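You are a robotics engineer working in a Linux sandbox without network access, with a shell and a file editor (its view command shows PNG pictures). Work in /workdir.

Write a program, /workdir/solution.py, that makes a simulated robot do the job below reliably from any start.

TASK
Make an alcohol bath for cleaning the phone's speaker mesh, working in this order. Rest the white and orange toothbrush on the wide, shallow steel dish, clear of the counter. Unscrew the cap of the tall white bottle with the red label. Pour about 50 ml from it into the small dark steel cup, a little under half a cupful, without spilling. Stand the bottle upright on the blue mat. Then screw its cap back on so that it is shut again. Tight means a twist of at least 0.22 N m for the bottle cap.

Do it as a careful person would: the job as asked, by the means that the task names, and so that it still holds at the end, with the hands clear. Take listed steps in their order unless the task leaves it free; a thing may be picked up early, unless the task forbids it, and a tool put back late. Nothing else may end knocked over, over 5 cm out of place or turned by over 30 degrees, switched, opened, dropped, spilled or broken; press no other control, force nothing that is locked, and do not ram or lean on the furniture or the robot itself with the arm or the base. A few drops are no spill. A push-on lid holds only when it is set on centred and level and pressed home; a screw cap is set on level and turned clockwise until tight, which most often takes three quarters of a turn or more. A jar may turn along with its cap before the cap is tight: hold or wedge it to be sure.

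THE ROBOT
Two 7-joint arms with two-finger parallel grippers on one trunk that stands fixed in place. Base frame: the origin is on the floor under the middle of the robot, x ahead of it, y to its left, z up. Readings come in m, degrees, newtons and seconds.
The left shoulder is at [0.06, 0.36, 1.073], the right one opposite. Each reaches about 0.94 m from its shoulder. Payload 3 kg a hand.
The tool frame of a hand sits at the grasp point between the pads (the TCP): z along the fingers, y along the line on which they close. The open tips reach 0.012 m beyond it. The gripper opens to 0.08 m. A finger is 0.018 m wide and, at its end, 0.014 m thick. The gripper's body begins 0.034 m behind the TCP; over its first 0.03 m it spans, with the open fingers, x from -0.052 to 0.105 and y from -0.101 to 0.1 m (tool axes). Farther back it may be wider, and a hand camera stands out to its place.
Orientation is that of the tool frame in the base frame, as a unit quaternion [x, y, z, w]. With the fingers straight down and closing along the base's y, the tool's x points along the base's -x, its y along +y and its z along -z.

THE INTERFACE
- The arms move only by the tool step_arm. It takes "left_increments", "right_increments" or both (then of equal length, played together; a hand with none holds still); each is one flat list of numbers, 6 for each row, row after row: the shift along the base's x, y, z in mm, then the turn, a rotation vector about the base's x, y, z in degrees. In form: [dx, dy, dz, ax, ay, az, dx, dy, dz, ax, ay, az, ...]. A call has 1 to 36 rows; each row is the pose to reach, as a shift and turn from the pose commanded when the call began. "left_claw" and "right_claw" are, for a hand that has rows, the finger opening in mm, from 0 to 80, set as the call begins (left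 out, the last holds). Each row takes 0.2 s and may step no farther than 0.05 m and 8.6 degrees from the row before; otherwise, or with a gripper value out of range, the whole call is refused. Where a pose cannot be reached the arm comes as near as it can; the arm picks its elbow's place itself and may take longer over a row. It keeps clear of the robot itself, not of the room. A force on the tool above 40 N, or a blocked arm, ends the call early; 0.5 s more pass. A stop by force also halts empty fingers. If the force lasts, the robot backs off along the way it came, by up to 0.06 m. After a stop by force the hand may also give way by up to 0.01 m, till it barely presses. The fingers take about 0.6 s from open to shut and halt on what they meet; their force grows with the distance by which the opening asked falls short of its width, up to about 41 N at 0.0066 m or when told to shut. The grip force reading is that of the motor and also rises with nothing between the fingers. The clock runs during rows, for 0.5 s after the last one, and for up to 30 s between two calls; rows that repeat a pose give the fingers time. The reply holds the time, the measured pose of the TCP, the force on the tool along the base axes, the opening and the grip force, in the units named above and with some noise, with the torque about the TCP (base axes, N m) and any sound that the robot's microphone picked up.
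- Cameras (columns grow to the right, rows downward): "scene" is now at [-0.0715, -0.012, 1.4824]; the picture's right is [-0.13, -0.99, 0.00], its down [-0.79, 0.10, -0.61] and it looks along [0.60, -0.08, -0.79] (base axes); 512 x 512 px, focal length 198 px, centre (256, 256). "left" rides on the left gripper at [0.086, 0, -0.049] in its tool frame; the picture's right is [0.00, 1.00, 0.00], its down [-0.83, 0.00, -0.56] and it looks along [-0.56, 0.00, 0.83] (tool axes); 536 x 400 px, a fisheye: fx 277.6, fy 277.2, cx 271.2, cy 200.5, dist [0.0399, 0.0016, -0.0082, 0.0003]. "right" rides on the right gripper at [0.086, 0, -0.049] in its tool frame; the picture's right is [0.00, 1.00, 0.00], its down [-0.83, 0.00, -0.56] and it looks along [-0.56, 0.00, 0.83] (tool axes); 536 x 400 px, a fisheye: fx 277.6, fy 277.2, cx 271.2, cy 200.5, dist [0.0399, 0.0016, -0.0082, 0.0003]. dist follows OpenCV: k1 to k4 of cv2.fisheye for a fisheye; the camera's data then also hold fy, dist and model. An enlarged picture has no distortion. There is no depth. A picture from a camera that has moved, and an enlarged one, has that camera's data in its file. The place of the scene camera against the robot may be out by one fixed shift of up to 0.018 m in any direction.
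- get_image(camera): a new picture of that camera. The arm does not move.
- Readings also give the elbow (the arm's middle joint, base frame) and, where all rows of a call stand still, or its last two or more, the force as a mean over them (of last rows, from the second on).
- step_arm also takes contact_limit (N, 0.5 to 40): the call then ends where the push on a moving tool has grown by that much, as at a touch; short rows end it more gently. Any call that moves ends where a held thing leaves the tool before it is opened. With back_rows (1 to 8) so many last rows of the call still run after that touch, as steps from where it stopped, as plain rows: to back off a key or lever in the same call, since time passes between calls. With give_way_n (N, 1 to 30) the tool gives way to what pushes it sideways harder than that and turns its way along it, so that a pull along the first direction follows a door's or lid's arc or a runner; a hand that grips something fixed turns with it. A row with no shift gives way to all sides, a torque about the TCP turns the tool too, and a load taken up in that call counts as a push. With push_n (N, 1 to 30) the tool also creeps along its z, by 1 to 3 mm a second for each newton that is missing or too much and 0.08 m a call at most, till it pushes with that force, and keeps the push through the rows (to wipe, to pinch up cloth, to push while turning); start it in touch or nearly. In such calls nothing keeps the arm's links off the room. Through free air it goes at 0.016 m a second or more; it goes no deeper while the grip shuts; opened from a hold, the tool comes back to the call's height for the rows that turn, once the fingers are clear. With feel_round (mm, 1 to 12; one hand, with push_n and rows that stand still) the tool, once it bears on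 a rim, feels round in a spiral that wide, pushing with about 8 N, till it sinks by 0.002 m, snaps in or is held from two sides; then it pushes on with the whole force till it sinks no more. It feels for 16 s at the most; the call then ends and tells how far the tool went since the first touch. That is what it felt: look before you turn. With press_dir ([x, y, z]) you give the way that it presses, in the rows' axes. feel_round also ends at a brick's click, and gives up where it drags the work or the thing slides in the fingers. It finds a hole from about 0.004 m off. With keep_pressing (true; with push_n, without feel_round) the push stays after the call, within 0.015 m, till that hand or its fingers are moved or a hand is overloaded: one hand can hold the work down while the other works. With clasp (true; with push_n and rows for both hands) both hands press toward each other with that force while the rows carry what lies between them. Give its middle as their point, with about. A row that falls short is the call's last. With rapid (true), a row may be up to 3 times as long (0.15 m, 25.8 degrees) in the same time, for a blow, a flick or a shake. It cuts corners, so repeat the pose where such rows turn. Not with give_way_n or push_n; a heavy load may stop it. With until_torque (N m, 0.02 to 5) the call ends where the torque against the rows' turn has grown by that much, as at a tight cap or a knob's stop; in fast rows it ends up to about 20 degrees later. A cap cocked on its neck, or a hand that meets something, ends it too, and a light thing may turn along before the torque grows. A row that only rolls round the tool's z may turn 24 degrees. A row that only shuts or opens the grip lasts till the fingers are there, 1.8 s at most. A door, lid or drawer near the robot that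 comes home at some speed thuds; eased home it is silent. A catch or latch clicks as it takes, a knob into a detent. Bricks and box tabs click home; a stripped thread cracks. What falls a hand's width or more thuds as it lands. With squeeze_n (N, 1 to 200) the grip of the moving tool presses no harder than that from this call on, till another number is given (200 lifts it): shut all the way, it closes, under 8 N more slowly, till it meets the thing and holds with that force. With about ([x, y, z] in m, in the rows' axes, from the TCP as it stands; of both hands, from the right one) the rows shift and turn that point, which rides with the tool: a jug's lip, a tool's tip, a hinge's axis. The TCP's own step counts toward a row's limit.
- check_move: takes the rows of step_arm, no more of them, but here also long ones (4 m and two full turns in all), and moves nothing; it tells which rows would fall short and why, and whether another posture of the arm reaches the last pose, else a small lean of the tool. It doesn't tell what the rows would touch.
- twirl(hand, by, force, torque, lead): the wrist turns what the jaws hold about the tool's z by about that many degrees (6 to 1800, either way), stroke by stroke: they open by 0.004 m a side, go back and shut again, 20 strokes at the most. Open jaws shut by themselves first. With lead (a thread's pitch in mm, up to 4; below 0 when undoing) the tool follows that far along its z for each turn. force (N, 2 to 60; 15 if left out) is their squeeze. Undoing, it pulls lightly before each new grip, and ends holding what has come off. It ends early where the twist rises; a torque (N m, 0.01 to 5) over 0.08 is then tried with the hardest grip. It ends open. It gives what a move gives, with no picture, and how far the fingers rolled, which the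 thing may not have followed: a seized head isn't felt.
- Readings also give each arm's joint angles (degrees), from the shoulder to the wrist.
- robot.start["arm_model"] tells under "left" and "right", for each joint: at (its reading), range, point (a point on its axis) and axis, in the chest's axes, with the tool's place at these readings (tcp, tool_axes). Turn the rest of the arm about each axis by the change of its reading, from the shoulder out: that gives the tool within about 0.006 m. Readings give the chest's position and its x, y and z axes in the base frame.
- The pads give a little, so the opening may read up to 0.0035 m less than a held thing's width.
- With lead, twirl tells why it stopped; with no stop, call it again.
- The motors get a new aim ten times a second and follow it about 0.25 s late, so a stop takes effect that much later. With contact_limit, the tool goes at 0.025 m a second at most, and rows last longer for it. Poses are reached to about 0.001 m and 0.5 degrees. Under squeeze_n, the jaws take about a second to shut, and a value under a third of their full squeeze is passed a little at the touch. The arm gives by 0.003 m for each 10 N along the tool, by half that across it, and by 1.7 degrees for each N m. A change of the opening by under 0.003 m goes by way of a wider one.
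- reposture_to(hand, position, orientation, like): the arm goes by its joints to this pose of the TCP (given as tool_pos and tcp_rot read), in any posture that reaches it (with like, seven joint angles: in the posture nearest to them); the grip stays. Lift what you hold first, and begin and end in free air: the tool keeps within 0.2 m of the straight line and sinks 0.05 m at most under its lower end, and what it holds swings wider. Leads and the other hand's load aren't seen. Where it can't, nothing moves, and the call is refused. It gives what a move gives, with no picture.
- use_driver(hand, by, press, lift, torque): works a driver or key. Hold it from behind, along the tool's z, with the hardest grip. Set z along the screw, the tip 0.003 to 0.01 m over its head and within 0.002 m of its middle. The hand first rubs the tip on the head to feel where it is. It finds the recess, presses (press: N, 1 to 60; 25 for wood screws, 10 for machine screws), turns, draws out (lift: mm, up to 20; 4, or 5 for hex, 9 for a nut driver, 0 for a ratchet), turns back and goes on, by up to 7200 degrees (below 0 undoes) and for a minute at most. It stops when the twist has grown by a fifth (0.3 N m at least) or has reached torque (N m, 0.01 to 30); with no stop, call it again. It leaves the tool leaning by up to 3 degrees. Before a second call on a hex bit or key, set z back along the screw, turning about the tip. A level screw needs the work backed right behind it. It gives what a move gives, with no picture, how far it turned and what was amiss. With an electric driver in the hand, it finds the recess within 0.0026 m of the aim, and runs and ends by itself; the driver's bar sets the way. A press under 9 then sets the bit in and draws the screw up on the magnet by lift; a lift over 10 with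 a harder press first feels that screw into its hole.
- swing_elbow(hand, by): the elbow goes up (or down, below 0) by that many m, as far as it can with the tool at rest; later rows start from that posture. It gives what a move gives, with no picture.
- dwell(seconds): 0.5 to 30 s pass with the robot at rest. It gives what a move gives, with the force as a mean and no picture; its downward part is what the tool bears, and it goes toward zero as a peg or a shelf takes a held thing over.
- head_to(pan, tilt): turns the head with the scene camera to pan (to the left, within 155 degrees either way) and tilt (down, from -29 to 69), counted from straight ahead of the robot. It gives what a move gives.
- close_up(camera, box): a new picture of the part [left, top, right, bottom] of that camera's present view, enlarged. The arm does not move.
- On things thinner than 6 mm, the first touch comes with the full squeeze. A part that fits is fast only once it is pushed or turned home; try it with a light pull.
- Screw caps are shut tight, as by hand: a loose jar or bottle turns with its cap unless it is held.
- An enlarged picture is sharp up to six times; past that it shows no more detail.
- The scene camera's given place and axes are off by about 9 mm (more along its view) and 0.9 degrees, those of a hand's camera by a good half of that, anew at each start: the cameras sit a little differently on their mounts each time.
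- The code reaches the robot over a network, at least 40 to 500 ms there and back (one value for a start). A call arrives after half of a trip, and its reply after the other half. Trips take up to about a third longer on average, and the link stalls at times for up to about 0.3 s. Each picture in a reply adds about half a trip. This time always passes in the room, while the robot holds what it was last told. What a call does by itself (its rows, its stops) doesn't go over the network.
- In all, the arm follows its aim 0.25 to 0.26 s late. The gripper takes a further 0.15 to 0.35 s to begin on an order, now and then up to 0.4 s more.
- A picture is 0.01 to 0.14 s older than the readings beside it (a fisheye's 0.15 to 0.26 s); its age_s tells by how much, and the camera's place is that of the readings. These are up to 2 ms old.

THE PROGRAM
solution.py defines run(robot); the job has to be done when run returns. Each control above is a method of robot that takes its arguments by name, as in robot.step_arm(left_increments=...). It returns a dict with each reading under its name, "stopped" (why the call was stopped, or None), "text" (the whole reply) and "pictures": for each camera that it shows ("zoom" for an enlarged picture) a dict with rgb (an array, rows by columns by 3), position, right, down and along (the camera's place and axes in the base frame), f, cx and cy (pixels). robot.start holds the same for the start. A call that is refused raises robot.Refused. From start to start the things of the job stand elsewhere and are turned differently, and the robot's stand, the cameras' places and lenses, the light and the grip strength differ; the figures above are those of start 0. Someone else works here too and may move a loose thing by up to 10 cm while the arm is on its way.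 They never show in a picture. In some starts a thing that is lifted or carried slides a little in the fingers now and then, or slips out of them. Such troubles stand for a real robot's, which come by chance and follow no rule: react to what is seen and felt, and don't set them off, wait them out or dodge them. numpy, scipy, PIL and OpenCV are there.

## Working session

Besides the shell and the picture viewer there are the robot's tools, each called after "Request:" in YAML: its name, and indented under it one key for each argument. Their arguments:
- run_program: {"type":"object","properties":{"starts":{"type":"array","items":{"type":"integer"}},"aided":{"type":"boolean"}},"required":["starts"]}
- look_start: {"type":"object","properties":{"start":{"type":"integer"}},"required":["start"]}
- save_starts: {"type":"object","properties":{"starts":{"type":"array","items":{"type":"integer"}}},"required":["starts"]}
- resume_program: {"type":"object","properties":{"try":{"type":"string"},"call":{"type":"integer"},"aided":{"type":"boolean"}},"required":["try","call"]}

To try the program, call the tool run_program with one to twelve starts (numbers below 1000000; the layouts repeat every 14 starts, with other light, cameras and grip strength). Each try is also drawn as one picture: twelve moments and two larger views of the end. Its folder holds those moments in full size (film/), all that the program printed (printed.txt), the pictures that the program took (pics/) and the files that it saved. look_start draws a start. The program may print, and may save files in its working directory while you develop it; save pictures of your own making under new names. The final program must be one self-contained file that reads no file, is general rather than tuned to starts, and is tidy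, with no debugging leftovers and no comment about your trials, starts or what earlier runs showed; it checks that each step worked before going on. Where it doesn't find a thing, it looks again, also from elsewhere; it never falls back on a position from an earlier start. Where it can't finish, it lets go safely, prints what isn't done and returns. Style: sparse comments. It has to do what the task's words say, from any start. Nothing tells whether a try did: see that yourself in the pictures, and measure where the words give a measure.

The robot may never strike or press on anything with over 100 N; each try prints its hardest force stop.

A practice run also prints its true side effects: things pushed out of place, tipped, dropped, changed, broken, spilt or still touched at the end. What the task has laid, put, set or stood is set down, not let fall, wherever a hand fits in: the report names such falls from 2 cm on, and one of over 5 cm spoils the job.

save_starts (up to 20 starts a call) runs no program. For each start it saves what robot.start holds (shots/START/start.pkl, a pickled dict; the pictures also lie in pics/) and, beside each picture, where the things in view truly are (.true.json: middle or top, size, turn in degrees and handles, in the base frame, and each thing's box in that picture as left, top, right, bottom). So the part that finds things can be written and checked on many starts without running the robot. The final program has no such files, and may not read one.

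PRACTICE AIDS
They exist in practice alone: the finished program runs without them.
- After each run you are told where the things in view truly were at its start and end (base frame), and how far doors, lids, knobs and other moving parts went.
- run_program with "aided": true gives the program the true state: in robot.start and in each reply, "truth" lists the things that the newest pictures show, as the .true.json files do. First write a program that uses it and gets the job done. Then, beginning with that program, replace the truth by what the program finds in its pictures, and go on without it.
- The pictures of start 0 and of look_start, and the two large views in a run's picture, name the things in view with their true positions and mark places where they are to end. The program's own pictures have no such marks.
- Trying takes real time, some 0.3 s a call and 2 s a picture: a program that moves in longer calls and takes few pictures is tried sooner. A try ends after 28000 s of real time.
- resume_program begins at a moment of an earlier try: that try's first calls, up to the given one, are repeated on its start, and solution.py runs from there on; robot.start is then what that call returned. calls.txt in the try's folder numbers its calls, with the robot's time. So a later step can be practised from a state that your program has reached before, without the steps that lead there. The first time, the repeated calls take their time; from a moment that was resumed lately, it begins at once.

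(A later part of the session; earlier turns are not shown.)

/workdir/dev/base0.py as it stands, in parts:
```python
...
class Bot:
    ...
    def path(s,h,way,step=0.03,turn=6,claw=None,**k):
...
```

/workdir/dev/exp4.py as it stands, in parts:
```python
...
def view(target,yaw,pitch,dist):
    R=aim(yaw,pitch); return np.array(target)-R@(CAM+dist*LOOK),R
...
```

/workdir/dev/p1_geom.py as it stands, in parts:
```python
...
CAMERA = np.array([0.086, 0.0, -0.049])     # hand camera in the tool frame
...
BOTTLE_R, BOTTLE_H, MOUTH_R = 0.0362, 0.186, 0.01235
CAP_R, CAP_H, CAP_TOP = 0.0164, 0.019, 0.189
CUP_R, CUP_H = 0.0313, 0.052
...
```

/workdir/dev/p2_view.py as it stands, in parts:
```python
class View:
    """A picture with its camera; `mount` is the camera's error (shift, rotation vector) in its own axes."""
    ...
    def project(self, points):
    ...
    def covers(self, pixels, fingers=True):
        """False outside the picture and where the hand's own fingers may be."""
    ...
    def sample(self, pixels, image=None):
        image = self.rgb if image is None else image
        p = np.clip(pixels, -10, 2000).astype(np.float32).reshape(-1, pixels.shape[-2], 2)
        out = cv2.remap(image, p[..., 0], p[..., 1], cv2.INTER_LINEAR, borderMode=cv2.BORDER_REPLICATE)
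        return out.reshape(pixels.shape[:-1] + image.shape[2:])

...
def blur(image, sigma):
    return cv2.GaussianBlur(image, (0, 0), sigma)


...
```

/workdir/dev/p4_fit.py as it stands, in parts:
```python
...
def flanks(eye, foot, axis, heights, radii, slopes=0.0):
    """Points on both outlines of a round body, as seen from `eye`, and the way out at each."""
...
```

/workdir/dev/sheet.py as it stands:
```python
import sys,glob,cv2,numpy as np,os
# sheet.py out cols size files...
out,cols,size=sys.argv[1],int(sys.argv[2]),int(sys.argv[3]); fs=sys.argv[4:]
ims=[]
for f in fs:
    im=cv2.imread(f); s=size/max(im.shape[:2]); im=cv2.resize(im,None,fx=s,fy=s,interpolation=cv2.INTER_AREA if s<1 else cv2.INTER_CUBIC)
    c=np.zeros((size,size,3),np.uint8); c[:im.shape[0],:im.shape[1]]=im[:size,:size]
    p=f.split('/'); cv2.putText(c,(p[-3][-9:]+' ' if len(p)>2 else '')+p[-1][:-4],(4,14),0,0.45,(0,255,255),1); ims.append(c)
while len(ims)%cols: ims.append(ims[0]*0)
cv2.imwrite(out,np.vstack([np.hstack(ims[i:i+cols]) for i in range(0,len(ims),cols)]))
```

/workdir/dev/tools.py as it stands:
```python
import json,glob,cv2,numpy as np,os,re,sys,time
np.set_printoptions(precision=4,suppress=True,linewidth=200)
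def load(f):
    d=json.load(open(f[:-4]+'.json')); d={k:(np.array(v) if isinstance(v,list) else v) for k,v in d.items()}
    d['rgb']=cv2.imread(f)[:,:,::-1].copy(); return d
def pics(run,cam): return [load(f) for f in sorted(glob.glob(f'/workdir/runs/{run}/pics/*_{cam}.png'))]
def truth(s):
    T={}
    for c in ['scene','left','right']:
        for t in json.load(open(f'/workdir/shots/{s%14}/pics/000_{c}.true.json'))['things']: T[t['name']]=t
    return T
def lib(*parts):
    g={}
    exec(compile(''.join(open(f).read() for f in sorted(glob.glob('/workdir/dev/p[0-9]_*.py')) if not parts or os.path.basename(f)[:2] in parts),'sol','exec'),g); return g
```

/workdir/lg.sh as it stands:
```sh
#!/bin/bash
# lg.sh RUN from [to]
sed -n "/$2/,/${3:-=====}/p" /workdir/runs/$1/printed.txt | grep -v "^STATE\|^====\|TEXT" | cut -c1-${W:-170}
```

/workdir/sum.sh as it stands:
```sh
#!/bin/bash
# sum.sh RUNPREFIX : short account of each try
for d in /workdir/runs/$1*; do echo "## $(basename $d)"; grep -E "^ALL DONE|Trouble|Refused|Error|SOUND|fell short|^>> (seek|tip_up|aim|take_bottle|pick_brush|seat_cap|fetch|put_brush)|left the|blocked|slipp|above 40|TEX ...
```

Request:
run_program:
  starts: [1,2,3,5]
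  aided: true

```text
start 1: the program ran to its end; ended at 535 s after 182 calls; force stops 0; side effects: none; picture: runs/014_start1/film.png
truly, at the start (base frame, m): toothbrush middle [0.506, 0.033, 0.809], turned -113.0 degrees; steel parts dish middle [0.8, 0.11, 0.821], turned -90.0 degrees; alcohol bottle middle [0.487, -0.173, 0.893], turned -174.0 degrees; steel rinse cup middle [0.53, -0.338, 0.826], turned 124.0 degrees; silicone repair mat middle [0.578, 0.137, 0.802], turned -90.0 degrees; bottle cap middle [0.487, -0.173, 0.98], turned -174.0 degrees; sim tray middle [0.671, 0.136, 0.803], turned -100.0 degrees; pink screwdriver middle [0.698, 0.068, 0.806], turned 83.0 degrees; pink swivel cap middle [0.705, 0.123, 0.808], turned to -0.0 degrees (shut 0.0, open 360.0); pry pick middle [0.571, 0.243, 0.802], turned -80.0 degrees; phone back cover middle [0.68, 0.223, 0.808], turned 94.0 degrees; black wrapper middle [0.637, -0.199, 0.8]; glue tube middle [0.708, -0.049, 0.809], turned -165.0 degrees; tape roll middle [0.758, 0.004, 0.816], turned -31.0 degrees; red lead middle [0.676, -0.298, 0.805]; microfibre cloth middle [0.638, -0.124, 0.805]
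truly, at the end (base frame, m): toothbrush middle [0.83, 0.099, 0.836], turned 165.0 degrees; steel parts dish middle [0.8, 0.11, 0.821], turned -90.0 degrees; alcohol bottle middle [0.576, 0.138, 0.895], turned -158.0 degrees; steel rinse cup middle [0.53, -0.338, 0.826], turned 124.0 degrees; silicone repair mat middle [0.578, 0.137, 0.802], turned -90.0 degrees; bottle cap middle [0.576, 0.138, 0.982], turned 160.0 degrees; sim tray middle [0.671, 0.136, 0.803], turned -99.0 degrees; sim card middle [0.671, 0.137, 0.803], turned -101.0 degrees; pink screwdriver middle [0.698, 0.068, 0.806], turned 83.0 degrees; pink swivel cap middle [0.705, 0.123, 0.808], turned to 0.0 degrees (shut 0.0, open 360.0); pry pick middle [0.571, 0.243, 0.802], turned -80.0 degrees; glue tube middle [0.708, -0.049, 0.809], turned -165.0 degrees; tape roll middle [0.758, 0.004, 0.816], turned -31.0 degrees; phone back cover middle [0.68, 0.223, 0.808], turned 94.0 degrees; microfibre cloth middle [0.638, -0.124, 0.805]; opened phone middle [0.519, 0.39, 0.81], turned -80.0 degrees
truly, parts that move: pink swivel cap turns from 0 (shut) to 360 (open) degrees: -0 at the start, -0 to -0 on the way, 0 at the end
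================================================================================================================================================================================================================================================================================================================================================================================================================================================================================================================================================================================================================================================================================================================================================================================================================================================================================================================================================================================================================================================================================================================================================================================================================================================================================================================================================================================================================================================================================================================================================================================================================================================================================================================================================================================================================================================================================================================================================================================================================================================================================================================================================================================================================================================================================================================================================================================================================================================================================================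===================================================================================================

start 2: the program ran to its end; ended at 290 s after 124 calls; force stops 0; side effects: alcohol bottle is still touched; alcohol bottle/cap is still touched; picture: runs/014_start2/film.png
truly, at the start (base frame, m): toothbrush middle [0.506, 0.033, 0.809], turned -113.0 degrees; steel parts dish middle [0.8, 0.11, 0.821], turned -90.0 degrees; alcohol bottle middle [0.519, -0.372, 0.893], turned 136.0 degrees; steel rinse cup middle [0.679, -0.454, 0.826], turned -33.0 degrees; silicone repair mat middle [0.578, 0.137, 0.802], turned -90.0 degrees; bottle cap middle [0.519, -0.372, 0.98], turned 136.0 degrees; pink screwdriver middle [0.698, 0.068, 0.806], turned 83.0 degrees; sim tray middle [0.671, 0.136, 0.803], turned -100.0 degrees; pink swivel cap middle [0.705, 0.123, 0.808], turned to -0.0 degrees (shut 0.0, open 360.0); tape roll middle [0.758, 0.004, 0.816], turned -31.0 degrees; glue tube middle [0.708, -0.049, 0.809], turned -165.0 degrees; microfibre cloth middle [0.638, -0.124, 0.805]; phone back cover middle [0.68, 0.223, 0.808], turned 94.0 degrees; old battery middle [0.69, -0.132, 0.802], turned -124.0 degrees; pry pick middle [0.571, 0.243, 0.802], turned -80.0 degrees; camera module middle [0.675, -0.149, 0.806], turned -115.0 degrees
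truly, at the end (base frame, m): toothbrush middle [0.829, 0.095, 0.836], turned 164.0 degrees; steel parts dish middle [0.8, 0.11, 0.821], turned -90.0 degrees; alcohol bottle middle [0.773, -0.566, 0.913], turned 134.0 degrees; steel rinse cup middle [0.679, -0.454, 0.826], turned -33.0 degrees; silicone repair mat middle [0.578, 0.137, 0.802], turned -90.0 degrees; bottle cap middle [0.577, -0.248, 1.193], turned 111.0 degrees; insulating tape middle [0.87, -0.53, 0.809], turned -90.0 degrees; spring clamp middle [0.871, -0.664, 0.814], turned -70.0 degrees; main board middle [0.55, -0.53, 0.801], turned -78.0 degrees; battery pack middle [0.726, -0.326, 0.815], turned -37.0 degrees; pliers middle [0.55, -0.658, 0.808], turned -10.0 degrees; power bank middle [0.85, -0.84, 0.808], turned -85.0 degrees; red lead middle [0.676, -0.298, 0.805]; kitchen scale middle [0.63, -0.82, 0.809], turned -90.0 degrees; short lead middle [0.732, -0.283, 0.803]; third left small parts cabinet drawer middle [1.085, -0.584, 0.902], slid to 0.0 (shut 0.0, open 0.125)
truly, parts that move: pink swivel cap turns from 0 (shut) to 360 (open) degrees: -0 at the start, -0 to -0 on the way, -0 at the end; third left small parts cabinet drawer slides from 0 (shut) to 125 (open) mm: 0 at the start, 0 to 0 on the way, 0 at the end; second left small parts cabinet drawer slides from 0 (shut) to 125 (open) mm: 0 at the start, 0 to 0 on the way, 0 at the end
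================================================================================================================================================================================================================================================================================================================================================================================================================================================================================================================================================================================================================================================================================================================================================================================================================================================================================================================================================================================================================================================================================================================================================================================================================================================================================================================================================================================================================================================================================================================================================================================================================================================================================================================================================================================================================================================================================================================================================================================================================================================================================================================================================================================================================================================================================================================================================================================================================================================================================================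===================================================================================================

start 3: the program ran to its end; ended at 531 s after 195 calls; force stops 0; side effects: none; picture: runs/014_start3/film.png
truly, at the start (base frame, m): toothbrush middle [0.556, -0.017, 0.809], turned -113.0 degrees; steel parts dish middle [0.85, 0.06, 0.821], turned -90.0 degrees; alcohol bottle middle [0.621, -0.279, 0.893], turned 34.0 degrees; steel rinse cup middle [0.684, -0.479, 0.826], turned 179.0 degrees; silicone repair mat middle [0.628, 0.087, 0.802], turned -90.0 degrees; bottle cap middle [0.621, -0.279, 0.98], turned 34.0 degrees; pry pick middle [0.621, 0.193, 0.802], turned -80.0 degrees; sim tray middle [0.721, 0.086, 0.803], turned -100.0 degrees; phone back cover middle [0.73, 0.173, 0.808], turned 94.0 degrees; opened phone middle [0.569, 0.34, 0.811], turned -80.0 degrees; pink swivel cap middle [0.755, 0.073, 0.808], turned to -0.0 degrees (shut 0.0, open 360.0); pink screwdriver middle [0.748, 0.018, 0.806], turned 83.0 degrees; black wrapper middle [0.687, -0.249, 0.8]; used display pouch middle [0.668, 0.337, 0.806], turned 169.0 degrees; red lead middle [0.726, -0.348, 0.805]; microfibre cloth middle [0.687, -0.175, 0.805]
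truly, at the end (base frame, m): toothbrush middle [0.879, 0.046, 0.836], turned 162.0 degrees; steel parts dish middle [0.85, 0.06, 0.821], turned -90.0 degrees; alcohol bottle middle [0.629, 0.088, 0.895], turned 62.0 degrees; steel rinse cup middle [0.684, -0.479, 0.826], turned 179.0 degrees; silicone repair mat middle [0.628, 0.087, 0.802], turned -90.0 degrees; bottle cap middle [0.629, 0.088, 0.982], turned -133.0 degrees; sim tray middle [0.721, 0.086, 0.803], turned -100.0 degrees; sim card middle [0.721, 0.087, 0.803], turned -101.0 degrees; pink screwdriver middle [0.748, 0.018, 0.806], turned 83.0 degrees; pink swivel cap middle [0.755, 0.073, 0.808], turned to -0.0 degrees (shut 0.0, open 360.0); pry pick middle [0.621, 0.193, 0.802], turned -80.0 degrees; glue tube middle [0.758, -0.099, 0.809], turned -165.0 degrees; tape roll middle [0.808, -0.046, 0.816], turned -31.0 degrees; phone back cover middle [0.73, 0.173, 0.808], turned 94.0 degrees; microfibre cloth middle [0.687, -0.175, 0.805]; opened phone middle [0.569, 0.34, 0.81], turned -80.0 degrees
truly, parts that move: pink swivel cap turns from 0 (shut) to 360 (open) degrees: -0 at the start, -0 to -0 on the way, -0 at the end; green swivel cap turns from 0 (shut) to 360 (open) degrees: 0 at the start, 0 to 0 on the way, 0 at the end
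================================================================================================================================================================================================================================================================================================================================================================================================================================================================================================================================================================================================================================================================================================================================================================================================================================================================================================================================================================================================================================================================================================================================================================================================================================================================================================================================================================================================================================================================================================================================================================================================================================================================================================================================================================================================================================================================================================================================================================================================================================================================================================================================================================================================================================================================================================================================================================================================================================================================================================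===================================================================================================

start 5: the program ran to its end; ended at 511 s after 180 calls; force stops 0; side effects: none; picture: runs/014_start5/film.png
truly, at the start (base frame, m): toothbrush middle [0.456, 0.033, 0.809], turned -113.0 degrees; steel parts dish middle [0.75, 0.11, 0.821], turned -90.0 degrees; alcohol bottle middle [0.467, -0.353, 0.893], turned -1.0 degrees; steel rinse cup middle [0.57, -0.446, 0.826], turned 126.0 degrees; silicone repair mat middle [0.528, 0.137, 0.802], turned -90.0 degrees; bottle cap middle [0.467, -0.353, 0.98], turned -1.0 degrees; pink swivel cap middle [0.655, 0.123, 0.808], turned to -0.0 degrees (shut 0.0, open 360.0); pink screwdriver middle [0.648, 0.068, 0.806], turned 83.0 degrees; sim tray middle [0.621, 0.136, 0.803], turned -100.0 degrees; phone back cover middle [0.63, 0.223, 0.808], turned 94.0 degrees; tape roll middle [0.708, 0.004, 0.816], turned -31.0 degrees; pry pick middle [0.521, 0.243, 0.802], turned -80.0 degrees; glue tube middle [0.658, -0.049, 0.809], turned -165.0 degrees; main board middle [0.5, -0.53, 0.801], turned -78.0 degrees; red lead middle [0.626, -0.298, 0.805]; microfibre cloth middle [0.587, -0.125, 0.805]
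truly, at the end (base frame, m): toothbrush middle [0.776, 0.1, 0.835], turned 163.0 degrees; steel parts dish middle [0.75, 0.11, 0.821], turned -90.0 degrees; alcohol bottle middle [0.528, 0.14, 0.895], turned 24.0 degrees; steel rinse cup middle [0.57, -0.446, 0.826], turned 126.0 degrees; silicone repair mat middle [0.528, 0.137, 0.802], turned -90.0 degrees; bottle cap middle [0.528, 0.14, 0.982], turned -7.0 degrees; sim tray middle [0.621, 0.136, 0.803], turned -100.0 degrees; sim card middle [0.621, 0.137, 0.803], turned -101.0 degrees; pink screwdriver middle [0.648, 0.068, 0.806], turned 83.0 degrees; pink swivel cap middle [0.655, 0.123, 0.808], turned to -0.0 degrees (shut 0.0, open 360.0); pry pick middle [0.521, 0.243, 0.802], turned -80.0 degrees; glue tube middle [0.658, -0.049, 0.809], turned -165.0 degrees; phone back cover middle [0.63, 0.223, 0.808], turned 94.0 degrees; tape roll middle [0.708, 0.004, 0.816], turned -31.0 degrees; microfibre cloth middle [0.587, -0.125, 0.805]; used display pouch middle [0.568, 0.388, 0.805], turned 169.0 degrees
truly, parts that move: pink swivel cap turns from 0 (shut) to 360 (open) degrees: -0 at the start, -0 to -0 on the way, -0 at the end
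================================================================================================================================================================================================================================================================================================================================================================================================================================================================================================================================================================================================================================================================================================================================================================================================================================================================================================================================================================================================================================================================================================================================================================================================================================================================================================================================================================================================================================================================================================================================================================================================================================================================================================================================================================================================================================================================================================================================================================================================================================================================================================================================================================================================================================================================================================================================================================================================================================================================================================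===================================================================================================
```

```bash
cd /workdir && ./sum.sh 014; for s in 1 2 3 5; do echo "# $s"; grep "CAM" runs/014_start$s/printed.txt | sed -n '9,10p;13,14p;17,22p' | sed 's/   CAM//' | tr '\n' ';'; echo; grep "TRUE\|SPOT.*False" runs/014_start$s/printed.txt | grep -v "cap" | sed 's/   TRUE//; s/alcohol bottle/b/;s/toothbrush/t/' | cut -c1-60 | tr '\n' ';'; echo; done; W=170 ./lg.sh 014_start2 '>> aim' | grep -v "^<< [a-z_]* None\|CAM\|TRUE" | head -50
```

```text
## 014_start1
pick_brush;put_brush;take_bottle;   TEXT  fingers rolled: -441.0 | strokes: 4 | stopped: it has come off its thread and is still held;aim (81.0000);tip_up;seat_cap;   TEXT  stopped in row 2 (left hand): it sank and bears again, or is held from two sides;   TEXT  fingers rolled: 262.0 | strokes: 4 | stopped: the twist at the wrist rose to the torque asked for;ALL DONE;
## 014_start2
pick_brush;put_brush;take_bottle;seek (right,cup);   TEXT  fingers rolled: -441.0 | strokes: 4 | stopped: it has come off its thread and is still held;aim (81.0000);tip_up;tip_up;tip_up;tip_up;    raise Trouble('the bottle could not be brought over the cup');<run_path>.Trouble: the bottle could not be brought over the cup;
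## 014_start3
pick_brush;put_brush;take_bottle;seek (right,cup);   TEXT  fingers rolled: -271.0 | strokes: 4 | stopped: it has come off its thread and is still held;aim (81.0000);tip_up;seat_cap;   TEXT  fingers rolled: 262.0 | strokes: 4 | stopped: the twist at the wrist rose to the torque asked for;ALL DONE;
## 014_start5
pick_brush;put_brush;take_bottle;   TEXT  fingers rolled: -431.0 | strokes: 4 | stopped: it has come off its thread and is still held;aim (81.0000);tip_up;seat_cap;   TEXT  fingers rolled: 222.0 | strokes: 4 | stopped: the twist at the wrist rose to the torque asked for;ALL DONE;
# 1
 left [ 86.2  -0.2 -48.6] [-0.4 -0.3 -0.3]; right [ 87.4   1.3 -49.2] [-1.4  1.   0.9]; left [ 85.8  -0.2 -49.2] [-0.3 -0.1  0.1]; left [ 86.   -0.4 -48.7] [-0.3  0.2 -0.3]; left [ 85.7  -0.  -49.1] [-0.2  0.1 -0.1]; right [ 88.    1.  -49.1] [-1.8  1.   0.8]; right [ 88.    1.  -49.1] [-1.8  1.   0.8]; right [ 86.9  -1.7 -48.9] [-1.3  1.2  0.8]; right [ 87.   -1.7 -48.9] [-1.3  1.3  0.9]; right [ 87.   -1.8 -48.9] [-1.4  1.   1. ];
 t [0.505, 0.033, 0.839] tilt 7; t [0.839, 0.097, 0.877] tilt 18; t [0.836, 0.096, 0.855] tilt 18; t [0.837, 0.097, 0.84] tilt 17; t [0.83, 0.099, 0.836] tilt 25; b [0.485, -0.174, 0.923] tilt 1; b [0.525, -0.16, 0.923] tilt 0; b [0.525, -0.159, 0.893] tilt 0; b [0.526, -0.159, 0.956] tilt 0; b [0.591, -0.229, 0.955] tilt 0; b [0.644, -0.286, 0.957] tilt 0; b [0.654, -0.359, 0.955] tilt 0; b [0.62, -0.451, 0.956] tilt 0; b [0.607, -0.427, 0.936] tilt 69; b [0.59, -0.409, 0.924] tilt 81; b [0.591, -0.408, 0.923] tilt 81; b [0.592, -0.41, 0.922] tilt 83; b [0.591, -0.409, 0.923] tilt 84; b [0.592, -0.41, 0.921] tilt 85; b [0.592, -0.412, 0.921] tilt 87; b [0.59, -0.41, 0.922] tilt 88; b [0.592, -0.41, 0.92] tilt 89; b [0.592, -0.412, 0.923] tilt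 84; b [0.623, -0.448, 0.954] tilt 0; b [0.62, -0.449, 0.956] tilt 0; b [0.654, -0.359, 0.955] tilt 0; b [0.644, -0.286, 0.955] tilt 0; b [0.592, -0.23, 0.957] tilt 0; b [0.577, 0.138, 0.933] tilt 0; b [0.576, 0.139, 0.895] tilt 0;
# 2
 right [ 86.8   1.2 -49.5] [-0.8  1.1  0.8]; left [ 86.3  -0.2 -48.9] [-0.3 -0.2 -0. ]; left [ 85.9  -0.2 -48.8] [-0.2  0.1 -0.2]; left [ 85.9  -0.1 -49.2] [-0.1  0.1  0.1]; right [ 87.1   0.8 -49.2] [-1.   0.8  0.6]; right [ 86.8   1.1 -49.3] [-0.6  1.2  0.4]; right [ 85.9   1.6 -49.5] [-0.7  1.4  0.5]; right [ 85.9   1.6 -49.5] [-0.7  1.4  0.5]; right [ 86.3  -0.9 -48.7] [-0.4  0.9  0.2]; right [ 87.   -1.2 -49.1] [-0.7  1.1  1. ];
 t [0.504, 0.035, 0.84] tilt 5; t [0.834, 0.096, 0.875] tilt 18; t [0.831, 0.095, 0.856] tilt 18; t [0.829, 0.096, 0.838] tilt 18; t [0.829, 0.095, 0.836] tilt 27;  SPOT cup False [ 0.678  -0.4515  0.7998] true ([0.679, -0.; b [0.517, -0.372, 0.903] tilt 0; b [0.51, -0.215, 0.905] tilt 0; b [0.509, -0.215, 0.893] tilt 0; b [0.51, -0.214, 0.93] tilt 0; b [0.741, -0.347, 0.928] tilt 1; b [0.793, -0.403, 0.929] tilt 1; b [0.803, -0.478, 0.928] tilt 0; b [0.771, -0.567, 0.922] tilt 0; b [0.777, -0.573, 0.922] tilt 69; b [0.774, -0.566, 0.913] tilt 1; b [0.77, -0.568, 0.917] tilt 1; b [0.778, -0.572, 0.921] tilt 69; b [0.773, -0.566, 0.914] tilt 1; b [0.77, -0.568, 0.916] tilt 1; b [0.779, -0.572, 0.922] tilt 69; b [0.772, -0.565, 0.913] tilt 1; b [0.77, -0.567, 0.916] tilt 1; b [0.78, -0.573, 0.923] tilt 68; b [0.773, -0.566, 0.913] tilt 1;
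# 3
 right [ 87.3   0.9 -49.1] [-1.3  0.5  0.7]; left [ 86.   -0.  -49.1] [ 0.  -0.   0.1]; left [ 86.1  -0.2 -48.9] [-0.1  0.2 -0. ]; left [ 85.7   0.2 -48.8] [-0.3 -0.1 -0.3]; right [ 87.3   0.3 -49. ] [-1.2  0.3  0.4]; right [ 87.2   0.2 -49.4] [-1.1  0.4  0.6]; right [ 86.8   1.2 -49.4] [-1.2  0.6  0.5]; right [ 86.8   1.2 -49.4] [-1.2  0.6  0.5]; right [ 86.6  -1.1 -49.5] [-0.9  0.6  0.8]; right [ 86.4  -1.  -49.5] [-1.   0.4  0.5];
 t [0.556, -0.017, 0.839] tilt 6; t [0.881, 0.051, 0.875] tilt 17; t [0.88, 0.046, 0.856] tilt 17; t [0.88, 0.047, 0.838] tilt 18; t [0.879, 0.046, 0.836] tilt 28;  SPOT cup False [ 0.681  -0.477   0.7999] true ([0.684, -0.; b [0.619, -0.278, 0.893] tilt 0; b [0.619, -0.278, 0.924] tilt 0; b [0.583, -0.147, 0.924] tilt 0; b [0.582, -0.149, 0.893] tilt 0; b [0.585, -0.151, 0.893] tilt 0; b [0.582, -0.148, 0.893] tilt 0; b [0.581, -0.149, 0.955] tilt 0; b [0.747, -0.369, 0.955] tilt 0; b [0.798, -0.424, 0.954] tilt 0; b [0.808, -0.499, 0.955] tilt 0; b [0.775, -0.589, 0.954] tilt 0; b [0.774, -0.59, 0.955] tilt 0; b [0.76, -0.568, 0.936] tilt 69; b [0.746, -0.553, 0.922] tilt 81; b [0.746, -0.555, 0.923] tilt 81; b [0.746, -0.553, 0.923] tilt 82; b [0.747, -0.554, 0.922] tilt 81; b [0.745, -0.553, 0.922] tilt 82; b [0.746, -0.552, 0.921] tilt 86; b [0.745, -0.551, 0.92] tilt 89; b [0.746, -0.553, 0.921] tilt 89; b [0.745, -0.552, 0.92] tilt 89; b [0.745, -0.553, 0.922] tilt 84; b [0.776, -0.589, 0.952] tilt 0; b [0.774, -0.59, 0.955] tilt 0; b [0.807, -0.5, 0.954] tilt 0; b [0.797, -0.424, 0.955] tilt 0; b [0.747, -0.369, 0.954] tilt 0; b [0.645, 0.008, 0.929] tilt 0; b [0.625, 0.087, 0.926] tilt 0; b [0.624, 0.088, 0.895] tilt 0; b [0.629, 0.088, 0.895] tilt 0; b [0.626, 0.089, 0.895] tilt 0; b [0.629, 0.089, 0.895] tilt 0;
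# 5
 right [ 85.3  -1.  -50. ] [ 1.3 -0.7  0.5]; left [ 89.8   0.2 -45.6] [-4.7  0.2 -1.9]; left [ 90.    0.  -45.5] [ 2.   4.3 -2.4]; left [ 89.8  -0.1 -45.5] [ 4.8 -1.6 -1. ]; right [ 85.1  -0.4 -49.9] [ 1.2 -0.4  0.5]; right [ 85.1  -0.4 -49.9] [ 1.2 -0.4  0.5]; right [ 86.9   1.3 -48.5] [ 1.4 -0.2  0.7]; right [ 86.8   1.3 -48.7] [ 1.4 -0.4  0.7]; right [ 87.3   1.1 -48.5] [ 1.4 -0.2  1.1]; right [ 87.3   1.1 -48.7] [ 1.3 -0.3  1.1];
 t [0.457, 0.033, 0.839] tilt 14; t [0.786, 0.099, 0.877] tilt 21; t [0.787, 0.096, 0.856] tilt 21; t [0.787, 0.096, 0.841] tilt 21; t [0.776, 0.1, 0.835] tilt 29; b [0.467, -0.354, 0.923] tilt 0; b [0.461, -0.249, 0.923] tilt 0; b [0.462, -0.249, 0.893] tilt 0; b [0.461, -0.248, 0.955] tilt 0; b [0.635, -0.335, 0.955] tilt 0; b [0.686, -0.39, 0.955] tilt 0; b [0.696, -0.466, 0.955] tilt 0; b [0.662, -0.554, 0.956] tilt 0; b [0.662, -0.556, 0.955] tilt 0; b [0.648, -0.533, 0.937] tilt 69; b [0.632, -0.52, 0.923] tilt 81; b [0.632, -0.518, 0.922] tilt 82; b [0.631, -0.52, 0.922] tilt 84; b [0.632, -0.518, 0.922] tilt 86; b [0.631, -0.519, 0.921] tilt 89; b [0.632, -0.519, 0.923] tilt 84; b [0.662, -0.556, 0.953] tilt 0; b [0.66, -0.557, 0.956] tilt 0; b [0.695, -0.465, 0.956] tilt 0; b [0.687, -0.389, 0.955] tilt 0; b [0.637, -0.334, 0.956] tilt 1; b [0.55, 0.049, 0.927] tilt 1; b [0.529, 0.142, 0.919] tilt 1; b [0.528, 0.14, 0.895] tilt 0;
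>> aim (81.0000)
>> watch_cup ()
93 238s step_arm l [0.575, -0.2447, 1.1963] q [34, 32, 21, 67, -5, 56, -13] F [0.2, 0.8, -0.2] w 0.0319 
   [94] find_rings (([ 0.6774 -0.4514  0.8518],0.7064),([ 0.8439 -0.4994  0.8518],0.6050),([ 0.7569 -0.5444  0.8518],0.4828),([ 0.5379 -0.4844  0.8518],0.3342))
  SPOT cup True [ 0.6774 -0.4514  0.7998] true ([0.679, -0.454, 0.826], 0, -33.0) ERR [-1.6  2.6]
   [95] find_ring ([ 0.6797 -0.4553  0.8518],0.9917)
>> carry ([ 0.7699 -0.5675  0.8618],40)
96 239s step_arm r [0.7683, -0.5691, 0.9372] q [-34, 45, 5, 94, 102, 74, 39] F [0.0, 0.0, -2.5] w 0.0721 
   [97] find_ring ([ 0.6795 -0.4553  0.8518],0.9917)
98 244s step_arm r [0.7614, -0.5596, 0.9297] q [-32, 44, 3, 97, 105, 76, -32] F [0.1, 0.5, -2.2] w 0.0721 
>> find_mouth ()
   [99] find_ring ([ 0.7135 -0.436   0.9781],0.2333)
<< find_mouth False
>> tip_up ()
100 250s step_arm r [0.771, -0.5678, 0.9341] q [-35, 46, 7, 94, 102, 74, 38] F [-1.0, 0.1, -2.6] w 0.0721 
>> watch_cup ()
101 251s step_arm l [0.5751, -0.2447, 1.1962] q [34, 32, 21, 66, -5, 56, -12] F [0.1, 0.0, 0.0] w 0.0319 
   [102] find_rings (([ 0.6775 -0.4528  0.8518],0.7058),([ 0.844  -0.4993  0.8518],0.6085),([ 0.7555 -0.5338  0.8518],0.4795),([ 0.5395 -0.4858  0.8518],0.3159))
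  SPOT cup True [ 0.6775 -0.4528  0.7998] true ([0.679, -0.454, 0.826], 0, -33.0) ERR [-1.5  1.2]
   [103] find_ring ([ 0.6795 -0.4555  0.8518],0.9917)
>> carry ([ 0.7698 -0.5678  0.8618],40)
104 252s step_arm r [0.7673, -0.5698, 0.9375] q [-35, 44, 6, 95, 102, 74, 39] F [0.1, 0.1, -1.7] w 0.0721 
   [105] find_ring ([ 0.6795 -0.4556  0.8518],0.9917)
106 258s step_arm r [0.7632, -0.5596, 0.9289] q [-32, 44, 3, 96, 104, 76, -31] F [0.2, 0.1, -2.5] w 0.0721 
>> find_mouth ()
   [107] find_ring ([ 0.7054 -0.4228  0.9834],0.2750)
<< find_mouth False
>> tip_up ()
108 263s step_arm r [0.7701, -0.5679, 0.9346] q [-35, 45, 6, 94, 102, 74, 39] F [0.1, -0.7, -3.7] w 0.0721 
>> watch_cup ()
109 264s step_arm l [0.5755, -0.2447, 1.1966] q [34, 32, 21, 66, -5, 56, -12] F [-0.4, 0.4, -0.5] w 0.0319 
   [110] find_rings (([ 0.6775 -0.4516  0.8518],0.6935),([ 0.844  -0.4996  0.8518],0.6160),([ 0.7555 -0.5341  0.8518],0.4999),([ 0.538  -0.4846  0.8518],0.3113))
  SPOT cup True [ 0.6775 -0.4516  0.7998] true ([0.679, -0.454, 0.826], 0, -33.0) ERR [-1.5  2.4]
   [111] find_ring ([ 0.6797 -0.4554  0.8518],0.9917)
>> carry ([ 0.77   -0.5677  0.8618],40)
112 266s step_arm r [0.7675, -0.5701, 0.9372] q [-35, 45, 6, 94, 102, 75, 39] F [0.2, -0.2, -2.5] w 0.0721 
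   [113] find_ring ([ 0.6796 -0.4554  0.8518],0.9917)
114 271s step_arm r [0.7634, -0.5595, 0.9295] q [-33, 44, 4, 96, 104, 75, -31] F [-0.1, 0.0, -1.9] w 0.0721 
>> find_mouth ()
   [115] find_ring ([ 0.6897 -0.4569  0.9784],0.2333)
<< find_mouth False
>> tip_up ()
116 276s step_arm r [0.7693, -0.5674, 0.9341] q [-34, 45, 6, 94, 103, 74, 38] F [0.6, 0.6, -1.9] w 0.0721 
>> watch_cup ()
117 278s step_arm l [0.575, -0.2444, 1.1967] q [34, 32, 21, 67, -5, 56, -12] F [-0.8, 0.2, -0.6] w 0.0319 
   [118] find_rings (([ 0.6776 -0.4514  0.8518],0.7233),([ 0.8441 -0.4994  0.8518],0.5993),([ 0.7541 -0.5339  0.8518],0.4777),([ 0.5381 -0.4844  0.8518],0.3356))
  SPOT cup True [ 0.6776 -0.4514  0.7998] true ([0.679, -0.454, 0.826], 0, -33.0) ERR [-1.4  2.6]
   [119] find_ring ([ 0.6796 -0.4554  0.8518],0.9917)
>> carry ([ 0.7699 -0.5677  0.8618],40)
120 279s step_arm r [0.7672, -0.5696, 0.9372] q [-35, 45, 6, 94, 103, 75, 38] F [-1.0, 0.0, -2.6] w 0.0721 
```

```bash
cd /workdir && W=130 ./lg.sh 014_start2 '>> work_spot' '>> find_mouth' | grep -v "^<<\|CAM\|find_ring\|bottle cap\|arm l\|^>>" | sed 's/q \[[^]]*\]//' | head -50; ls runs/014_start2/pics | tail -40 | grep png | tr '\n' ' '
```

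```text
   TRUE alcohol bottle [0.517, -0.372, 0.903] tilt 0
61 102s step_arm r [0.5155, -0.3734, 0.9038]  F [0.6, 0.1, -3.0] w 0.0722 
   TRUE alcohol bottle [0.51, -0.215, 0.905] tilt 0
62 110s step_arm r [0.5087, -0.2168, 0.9058]  F [0.6, 0.1, -2.3] w 0.0722 
   TRUE alcohol bottle [0.509, -0.215, 0.893] tilt 0
63 112s step_arm r [0.5077, -0.2171, 0.8935]  F [0.6, -1.3, 0.7] w 0.0722 stopped in row 9 (right 
64 dwell 1 [-0.17, -0.25, 0.05] [-0.14, 0.01, 0.05]
65 115s step_arm r [0.5088, -0.2171, 0.8936]  F [-0.7, -0.2, -0.4] w 0.0797 
66 117s step_arm r [0.5076, -0.2174, 0.8745]  F [0.1, 0.6, 0.2] w 0.0797 
67 119s step_arm r [0.5077, -0.2175, 0.8747]  F [-0.1, -0.3, 0.6] w 0.072 
76 180s twirl l [0.5099, -0.2152, 0.9937]  F [0.2, 0.3, 0.5] w 0.0324 it has come off its thread and 
  SPOT cup True [ 0.678  -0.4515  0.7998] true ([0.679, -0.454, 0.826], 0, -33.0) ERR [-1.   2.5]
   TRUE alcohol bottle [0.51, -0.214, 0.93] tilt 0
87 206s step_arm r [0.5078, -0.2166, 0.9371]  F [-0.5, -1.0, -2.0] w 0.0724 
   TRUE alcohol bottle [0.741, -0.347, 0.928] tilt 1
88 218s step_arm r [0.7389, -0.3489, 0.9365]  F [0.8, -0.1, -2.8] w 0.0722 
   TRUE alcohol bottle [0.793, -0.403, 0.929] tilt 1
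89 222s step_arm r [0.7909, -0.4051, 0.9378]  F [0.1, 0.5, -2.4] w 0.0722 
   TRUE alcohol bottle [0.803, -0.478, 0.928] tilt 0
90 226s step_arm r [0.8003, -0.4798, 0.9364]  F [-0.2, 0.3, -0.9] w 0.0722 
   TRUE alcohol bottle [0.771, -0.567, 0.922] tilt 0
91 231s step_arm r [0.768, -0.5692, 0.9363]  F [0.3, -0.4, -2.6] w 0.0721 
92 dwell 5 [0.01, 0.03, -2.49] [0.05, -0.13, -0.29]
  SPOT cup True [ 0.6774 -0.4514  0.7998] true ([0.679, -0.454, 0.826], 0, -33.0) ERR [-1.6  2.6]
96 239s step_arm r [0.7683, -0.5691, 0.9372]  F [0.0, 0.0, -2.5] w 0.0721 
   TRUE alcohol bottle [0.777, -0.573, 0.922] tilt 69
98 244s step_arm r [0.7614, -0.5596, 0.9297]  F [0.1, 0.5, -2.2] w 0.0721 
097_zoom.png 101_zoom.png 104_left.png 105_zoom.png 116_left.png 117_zoom.png 119_zoom.png 122_zoom.png 125_left.png 126_zoom.png 128_zoom.png 131_zoom.png 134_left.png 135_zoom.png 137_zoom.png 139_zoom.png 143_left.png 144_zoom.png 146_zoom.png 148_zoom.png 
```

```bash
cd /workdir && cat > solution.py <<'EOF'
def run(robot):
    robot.get_image(camera='right')
    r=robot.step_arm(right_increments=[v for i in range(1,9) for v in (0,0,i*8,0,0,0)]+[0,0,64,0,0,0]*2)
    print(r['text'])
    robot.get_image(camera='right'); robot.get_image(camera='left')
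    r=robot.step_arm(right_increments=[v for i in range(1,21) for v in (i*10,-i*6,0,0,0,0)]+[200,-120,0,0,0,0]*2)
    robot.get_image(camera='right')
EOF
sed -n 84,88p runs/014_start2/calls.txt
```

```text
84 202.4 s step_arm
85 202.5 s get_image
86 202.6 s close_up
87 205.7 s step_arm
88 217.6 s step_arm
```

Request:
resume_program:
  try: "014_start2"
  call: 86
  aided: true

```text
start 2: the program ran to its end; ended at 210 s after 6 calls; force stops 0; side effects: alcohol bottle is still touched; alcohol bottle/cap is still touched; picture: runs/015_start2/film.png
truly, at the start (base frame, m): toothbrush middle [0.506, 0.033, 0.809], turned -113.0 degrees; steel parts dish middle [0.8, 0.11, 0.821], turned -90.0 degrees; alcohol bottle middle [0.519, -0.372, 0.893], turned 136.0 degrees; steel rinse cup middle [0.679, -0.454, 0.826], turned -33.0 degrees; silicone repair mat middle [0.578, 0.137, 0.802], turned -90.0 degrees; bottle cap middle [0.519, -0.372, 0.98], turned 136.0 degrees; pink screwdriver middle [0.698, 0.068, 0.806], turned 83.0 degrees; sim tray middle [0.671, 0.136, 0.803], turned -100.0 degrees; pink swivel cap middle [0.705, 0.123, 0.808], turned to -0.0 degrees (shut 0.0, open 360.0); tape roll middle [0.758, 0.004, 0.816], turned -31.0 degrees; glue tube middle [0.708, -0.049, 0.809], turned -165.0 degrees; microfibre cloth middle [0.638, -0.124, 0.805]; phone back cover middle [0.68, 0.223, 0.808], turned 94.0 degrees; old battery middle [0.69, -0.132, 0.802], turned -124.0 degrees; pry pick middle [0.571, 0.243, 0.802], turned -80.0 degrees; camera module middle [0.675, -0.149, 0.806], turned -115.0 degrees
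truly, at the end (base frame, m): toothbrush middle [0.828, 0.096, 0.836], turned 164.0 degrees; steel parts dish middle [0.8, 0.11, 0.821], turned -90.0 degrees; alcohol bottle middle [0.71, -0.334, 0.93], turned 144.0 degrees; steel rinse cup middle [0.679, -0.454, 0.826], turned -33.0 degrees; silicone repair mat middle [0.578, 0.137, 0.802], turned -90.0 degrees; bottle cap middle [0.577, -0.247, 1.189], turned 110.0 degrees; battery pack middle [0.726, -0.326, 0.815], turned -37.0 degrees; red lead middle [0.676, -0.298, 0.805]; short lead middle [0.732, -0.283, 0.803]; lead connector middle [0.704, -0.263, 0.802], turned -100.0 degrees; teal phone middle [0.756, -0.214, 0.806], turned -89.0 degrees; black wrapper middle [0.637, -0.199, 0.8]; plastic scrap middle [0.725, -0.177, 0.8], turned -125.0 degrees; plastic scrap middle [0.735, -0.158, 0.8], turned -120.0 degrees; camera module middle [0.675, -0.149, 0.806], turned -115.0 degrees; old battery middle [0.69, -0.132, 0.802], turned -124.0 degrees
truly, parts that move: pink swivel cap turns from 0 (shut) to 360 (open) degrees: -0 at the start, -0 to -0 on the way, -0 at the end
clock: 204.4
left_tool_pos: [0.5756, -0.2443, 1.195]
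left_tcp_rot: [0.519, 0.818, -0.131, 0.21]
left_force: [-0.2, -0.2, 0.3]
left_mean force: [0.14, 0.11, -0.3]
left_moment: [0.01, 0.02, -0.01]
left_gripper_width: 0.0316
left_finger_force: 37.0
left_joint angles: [32.5, 31.5, 22.8, 67.7, -5.7, 54.8, -13.3]
left_elbow: [0.2353, 0.2082, 1.3062]
right_tool_pos: [0.5072, -0.2173, 0.9367]
right_tcp_rot: [0.64, 0.3, 0.642, -0.298]
right_force: [0.5, 0.0, -2.5]
right_mean force: [-0.18, -0.28, -2.59]
right_moment: [-0.01, 0.02, -0.02]
right_gripper_width: 0.0721
right_finger_force: 38.1
right_joint angles: [-22.5, 8.7, 21.0, 157.3, 126.9, 78.6, 9.5]
right_elbow: [0.1858, -0.3792, 1.374]
right joints allow a turn about the tool's z of: [110.0, -220.0]
chest position: [-0.0001, -0.0, 1.073]
chest axes: [[1.0, 0.0, 0.0], [0.0, 1.0, 0.0], [0.0, 0.0, 1.0]]
head pan, tilt: [-4.0, 51.0]
```

```bash
cd /workdir && ls runs/015_start2/pics/*.png; python3 dev/sheet.py v/a.png 3 536 $(ls runs/015_start2/pics/*_right.png | tail -3) $(ls runs/015_start2/pics/*_left.png | tail -1) runs/014_start2/pics/{119,122}_zoom.png
```

```text
runs/015_start2/pics/106_zoom.png
runs/015_start2/pics/107_right.png
runs/015_start2/pics/110_right.png
runs/015_start2/pics/111_left.png
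runs/015_start2/pics/113_right.png
```

View /workdir/v/a.png

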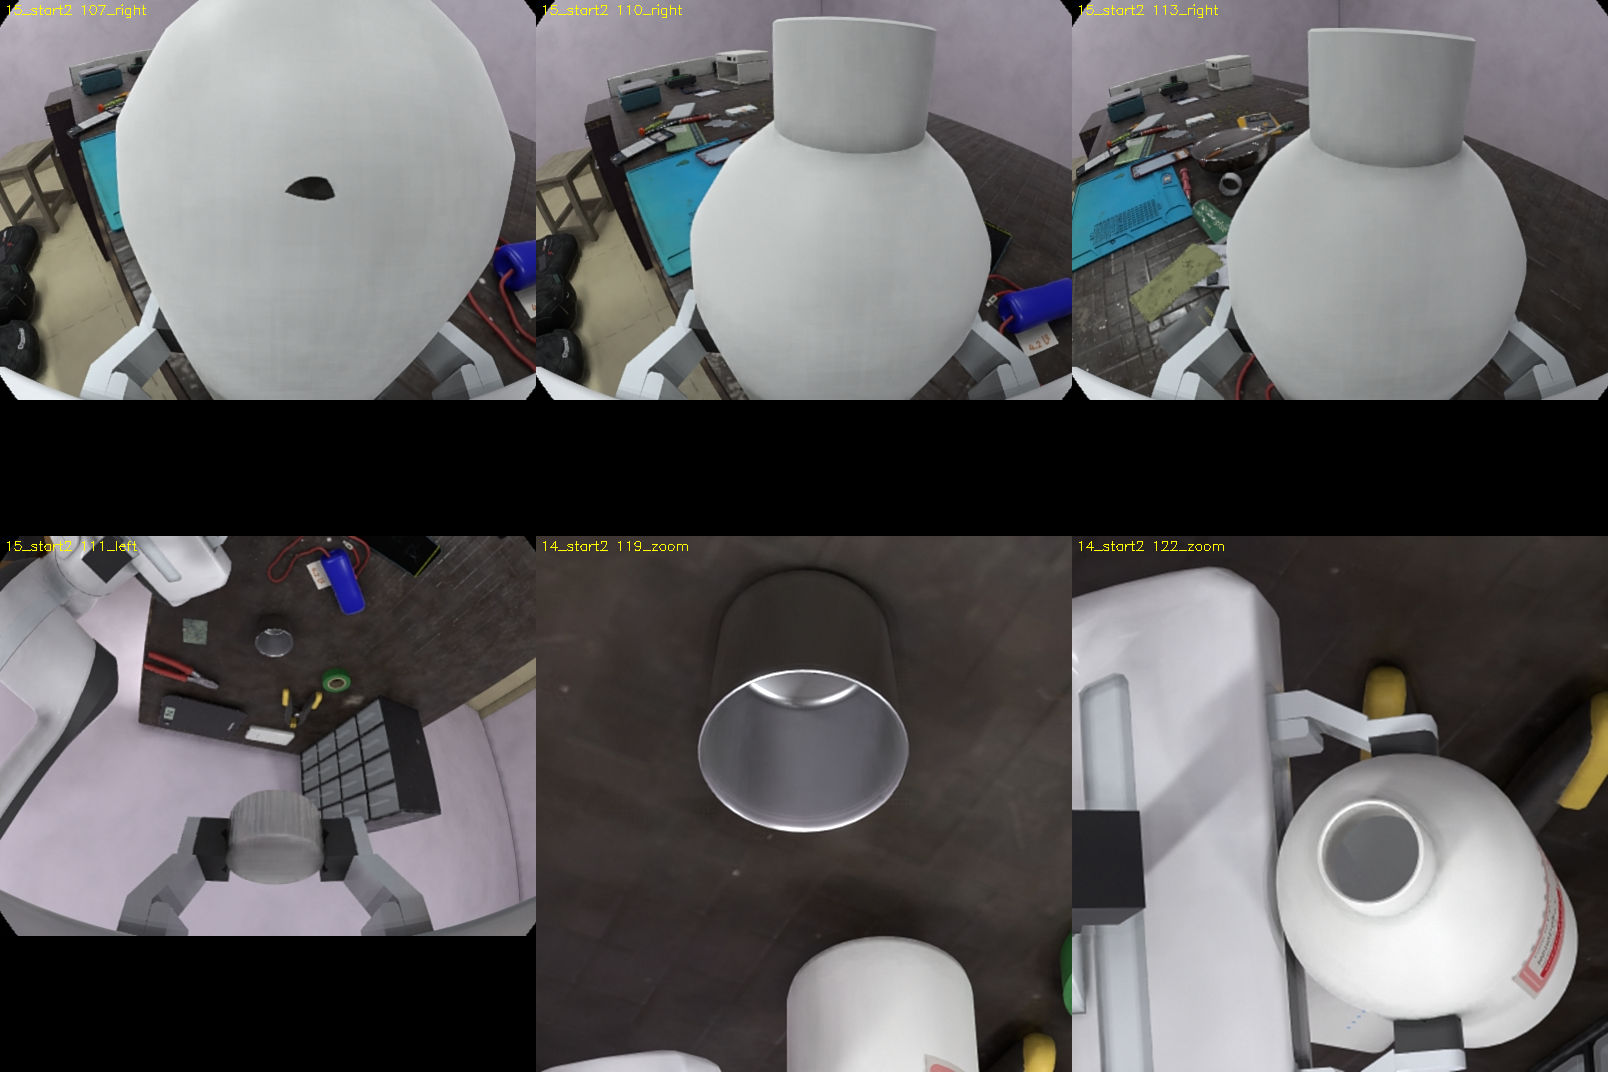

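```bash
cd /workdir && for r in 012_start0 013_start0 014_start1 014_start2 014_start3 014_start5; do echo -n "$r: "; grep "step_arm r" runs/$r/printed.txt | sed 's/.* w //' | cut -d' ' -f1 | awk '$1<0.078' | uniq | tr '\n' ' '; echo; done; grep -n -i "width\|w 0\.07" runs/004_start0/printed.txt | cut -c1-200 | head -30
```

```text
012_start0: 0.0713 0.0714 0.0704 0.0705 
013_start0: 0.0709 0.0707 0.0706 0.0705 
014_start1: 0.071 0.0707 0.0706 0.0707 
014_start2: 0.072 0.0722 0.072 0.0724 0.0722 0.0721 
014_start3: 0.0719 0.0717 0.0715 0.0719 
014_start5: 0.0721 0.0717 0.0715 0.0709 0.0705 0.0706 
2:2  right 6.7 [0.4862, -0.2805, 1.05] [-0.326, 0.629, 0.325, 0.626] q [-27.0, -16.2, 13.8, 162.2, 109.9, 81.1, -147.2] F [-0.3, -0.1, 0.1] None M [-0.01, 0.0, -0.03] w 0.0799 0.1
3:3  right 8.5 [0.5025, -0.2552, 0.9197] [-0.328, 0.626, 0.325, 0.628] q [-25.1, 13.3, 14.6, 154.4, 113.0, 81.9, -169.9] F [-0.9, -1.1, 0.6] None M [0.02, 0.03, -0.01] w 0.0799 0.0
4:4  right 12.1 [0.5437, -0.1987, 0.9207] [-0.327, 0.628, 0.325, 0.627] q [-19.3, 16.9, 19.3, 148.0, 122.2, 76.5, -169.7] F [0.5, 0.0, -0.3] None M [0.05, 0.01, 0.01] w 0.0799 0.1
5:5  right 13.9 [0.5434, -0.1985, 0.9208] [-0.327, 0.628, 0.325, 0.627] q [-19.3, 16.9, 19.3, 148.0, 122.2, 76.5, -169.7] F [0.0, 0.1, -0.4] [0.19, -0.22, 0.21] M [0.04, 0.01, -0.01] w 0.0717 41.4
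6:6  right 15.4 [0.5439, -0.199, 0.9492] [-0.327, 0.628, 0.325, 0.627] q [-19.3, 11.3, 19.9, 149.6, 122.8, 75.6, -165.8] F [-0.1, -0.3, -2.4] None M [-0.01, 0.01, -0.01] w 0.0717 40.7
7:7  right 17.7 [0.5505, -0.1006, 0.9448] [-0.455, 0.54, 0.455, 0.542] q [-15.1, 22.7, 24.0, 134.1, 102.3, 75.1, -158.2] F [1.0, -3.6, 12.2] None M [-0.05, -0.04, 0.01] w 0.071 40.6
12:13  right 27.5 [0.5504, -0.1002, 0.9442] [-0.454, 0.541, 0.455, 0.543] q [-15.1, 22.9, 23.9, 134.1, 102.3, 75.1, -158.2] F [1.2, -3.0, 10.7] [1.23, -3.03, 10.5] M [-0.02, 0.01, 0.03] w 0.0709 40.5
20:left_gripper_width: 0.0323
28:right_gripper_width: 0.0709
40:19  right 73.1 [0.5494, -0.0992, 0.9441] [-0.454, 0.539, 0.457, 0.542] q [-15.0, 22.9, 24.0, 134.2, 102.3, 75.2, -158.2] F [0.8, -0.3, -0.8] None M [0.04, -0.02, -0.03] w 0.0709 40.5
```

```bash
cd /workdir && grep calibrate runs/014_start2/printed.txt; cat >> dev/p4_fit.py <<'EOF'
def fit_grip(view, p, r):
    """How far above its foot the hand holds the bottle, from the outline of its shoulder."""
    heights = np.linspace(0.112, 0.182, 36)
    radii = np.interp(heights, *PROFILE)
    slopes = np.gradient(radii, heights)
    image = np.log(blur(view.rgb, 1.5) + 15)

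    def match(grip, depth):
        foot = p + r @ [-grip, 0, depth]
        inner, outer = (view.project(flanks(view.eye, foot, r[:, 0], heights, radii + d, slopes)[0])
                        for d in (-0.0012, 0.0012))
        seen = view.covers(inner, fingers=False) & view.covers(outer, fingers=False)
        contrast = np.linalg.norm(view.sample(inner, image) - view.sample(outer, image), axis=-1)
        return float(np.sum(np.minimum(contrast / 0.3, 1) * seen) / max(seen.sum(), 30))
    grips = np.arange(0.065, 0.14, 0.001)
    scores = [max(match(grip, depth) for depth in np.arange(0, 0.009, 0.001)) for grip in grips]
    return float(np.average(grips, weights=np.maximum(scores - np.max(scores) * 0.9, 0) + 1e-12)), max(scores)


EOF
sed -i 's/^CAP_R, CAP_H, CAP_TOP/PROFILE = [0.135, 0.146, 0.152, 0.160, 0.168], [BOTTLE_R, 0.0338, 0.0303, 0.0243, 0.0136]   # height, radius\n&/' dev/p1_geom.py
cat > dev/t11.py <<'EOF'
import sys; sys.path.insert(0,'dev')
from tools import *
g=lib('p1','p2','p3','p4'); globals().update(g)
txt=open('runs/014_start2/printed.txt').read()
m=re.findall(r'calibrate \(\[(.*?)\]',txt); mount=np.array(m[1].split(),float); print(mount)
ims=[]
for d in pics('015_start2','right'):
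    v=View(d,mount); A=np.column_stack([d[k] for k in ('right','down','along')]); C=np.array([[0,1,0],[-0.829,0,-0.559],[-0.559,0,0.829]]).T
    r=A@C.T; p=d['position']-r@CAMERA
    t=time.time(); res=fit_grip(v,p,r); print(res,time.time()-t)
    h=np.linspace(0.1,0.186,60); R=np.interp(h,*PROFILE); im=d['rgb'][:,:,::-1].copy()
    for x,y in v.project(flanks(v.eye,p+r@[-res[0],0,0.003],r[:,0],h,R,np.gradient(R,h))[0]): cv2.circle(im,(int(x),int(y)),2,(0,0,255),-1)
    ims.append(im)
cv2.imwrite('v/a.png',np.hstack(ims))
EOF
python3 dev/t11.py
```

```text
   [17] calibrate ([-0.0021  0.0034  0.001   0.0033 -0.0012 -0.0034],0.8004)
   [17] calibrate ([-0.0077 -0.0015  0.0041 -0.0074 -0.0082 -0.0021],0.7992)
[-0.0077 -0.0015  0.0041 -0.0074 -0.0082 -0.0021]
(0.0733796523664369, 0.96404352727926) 0.17031192779541016
(0.09230176833638219, 0.9582825796944755) 0.16689395904541016
(0.09986782314344778, 0.9265840802873884) 0.16494345664978027
```

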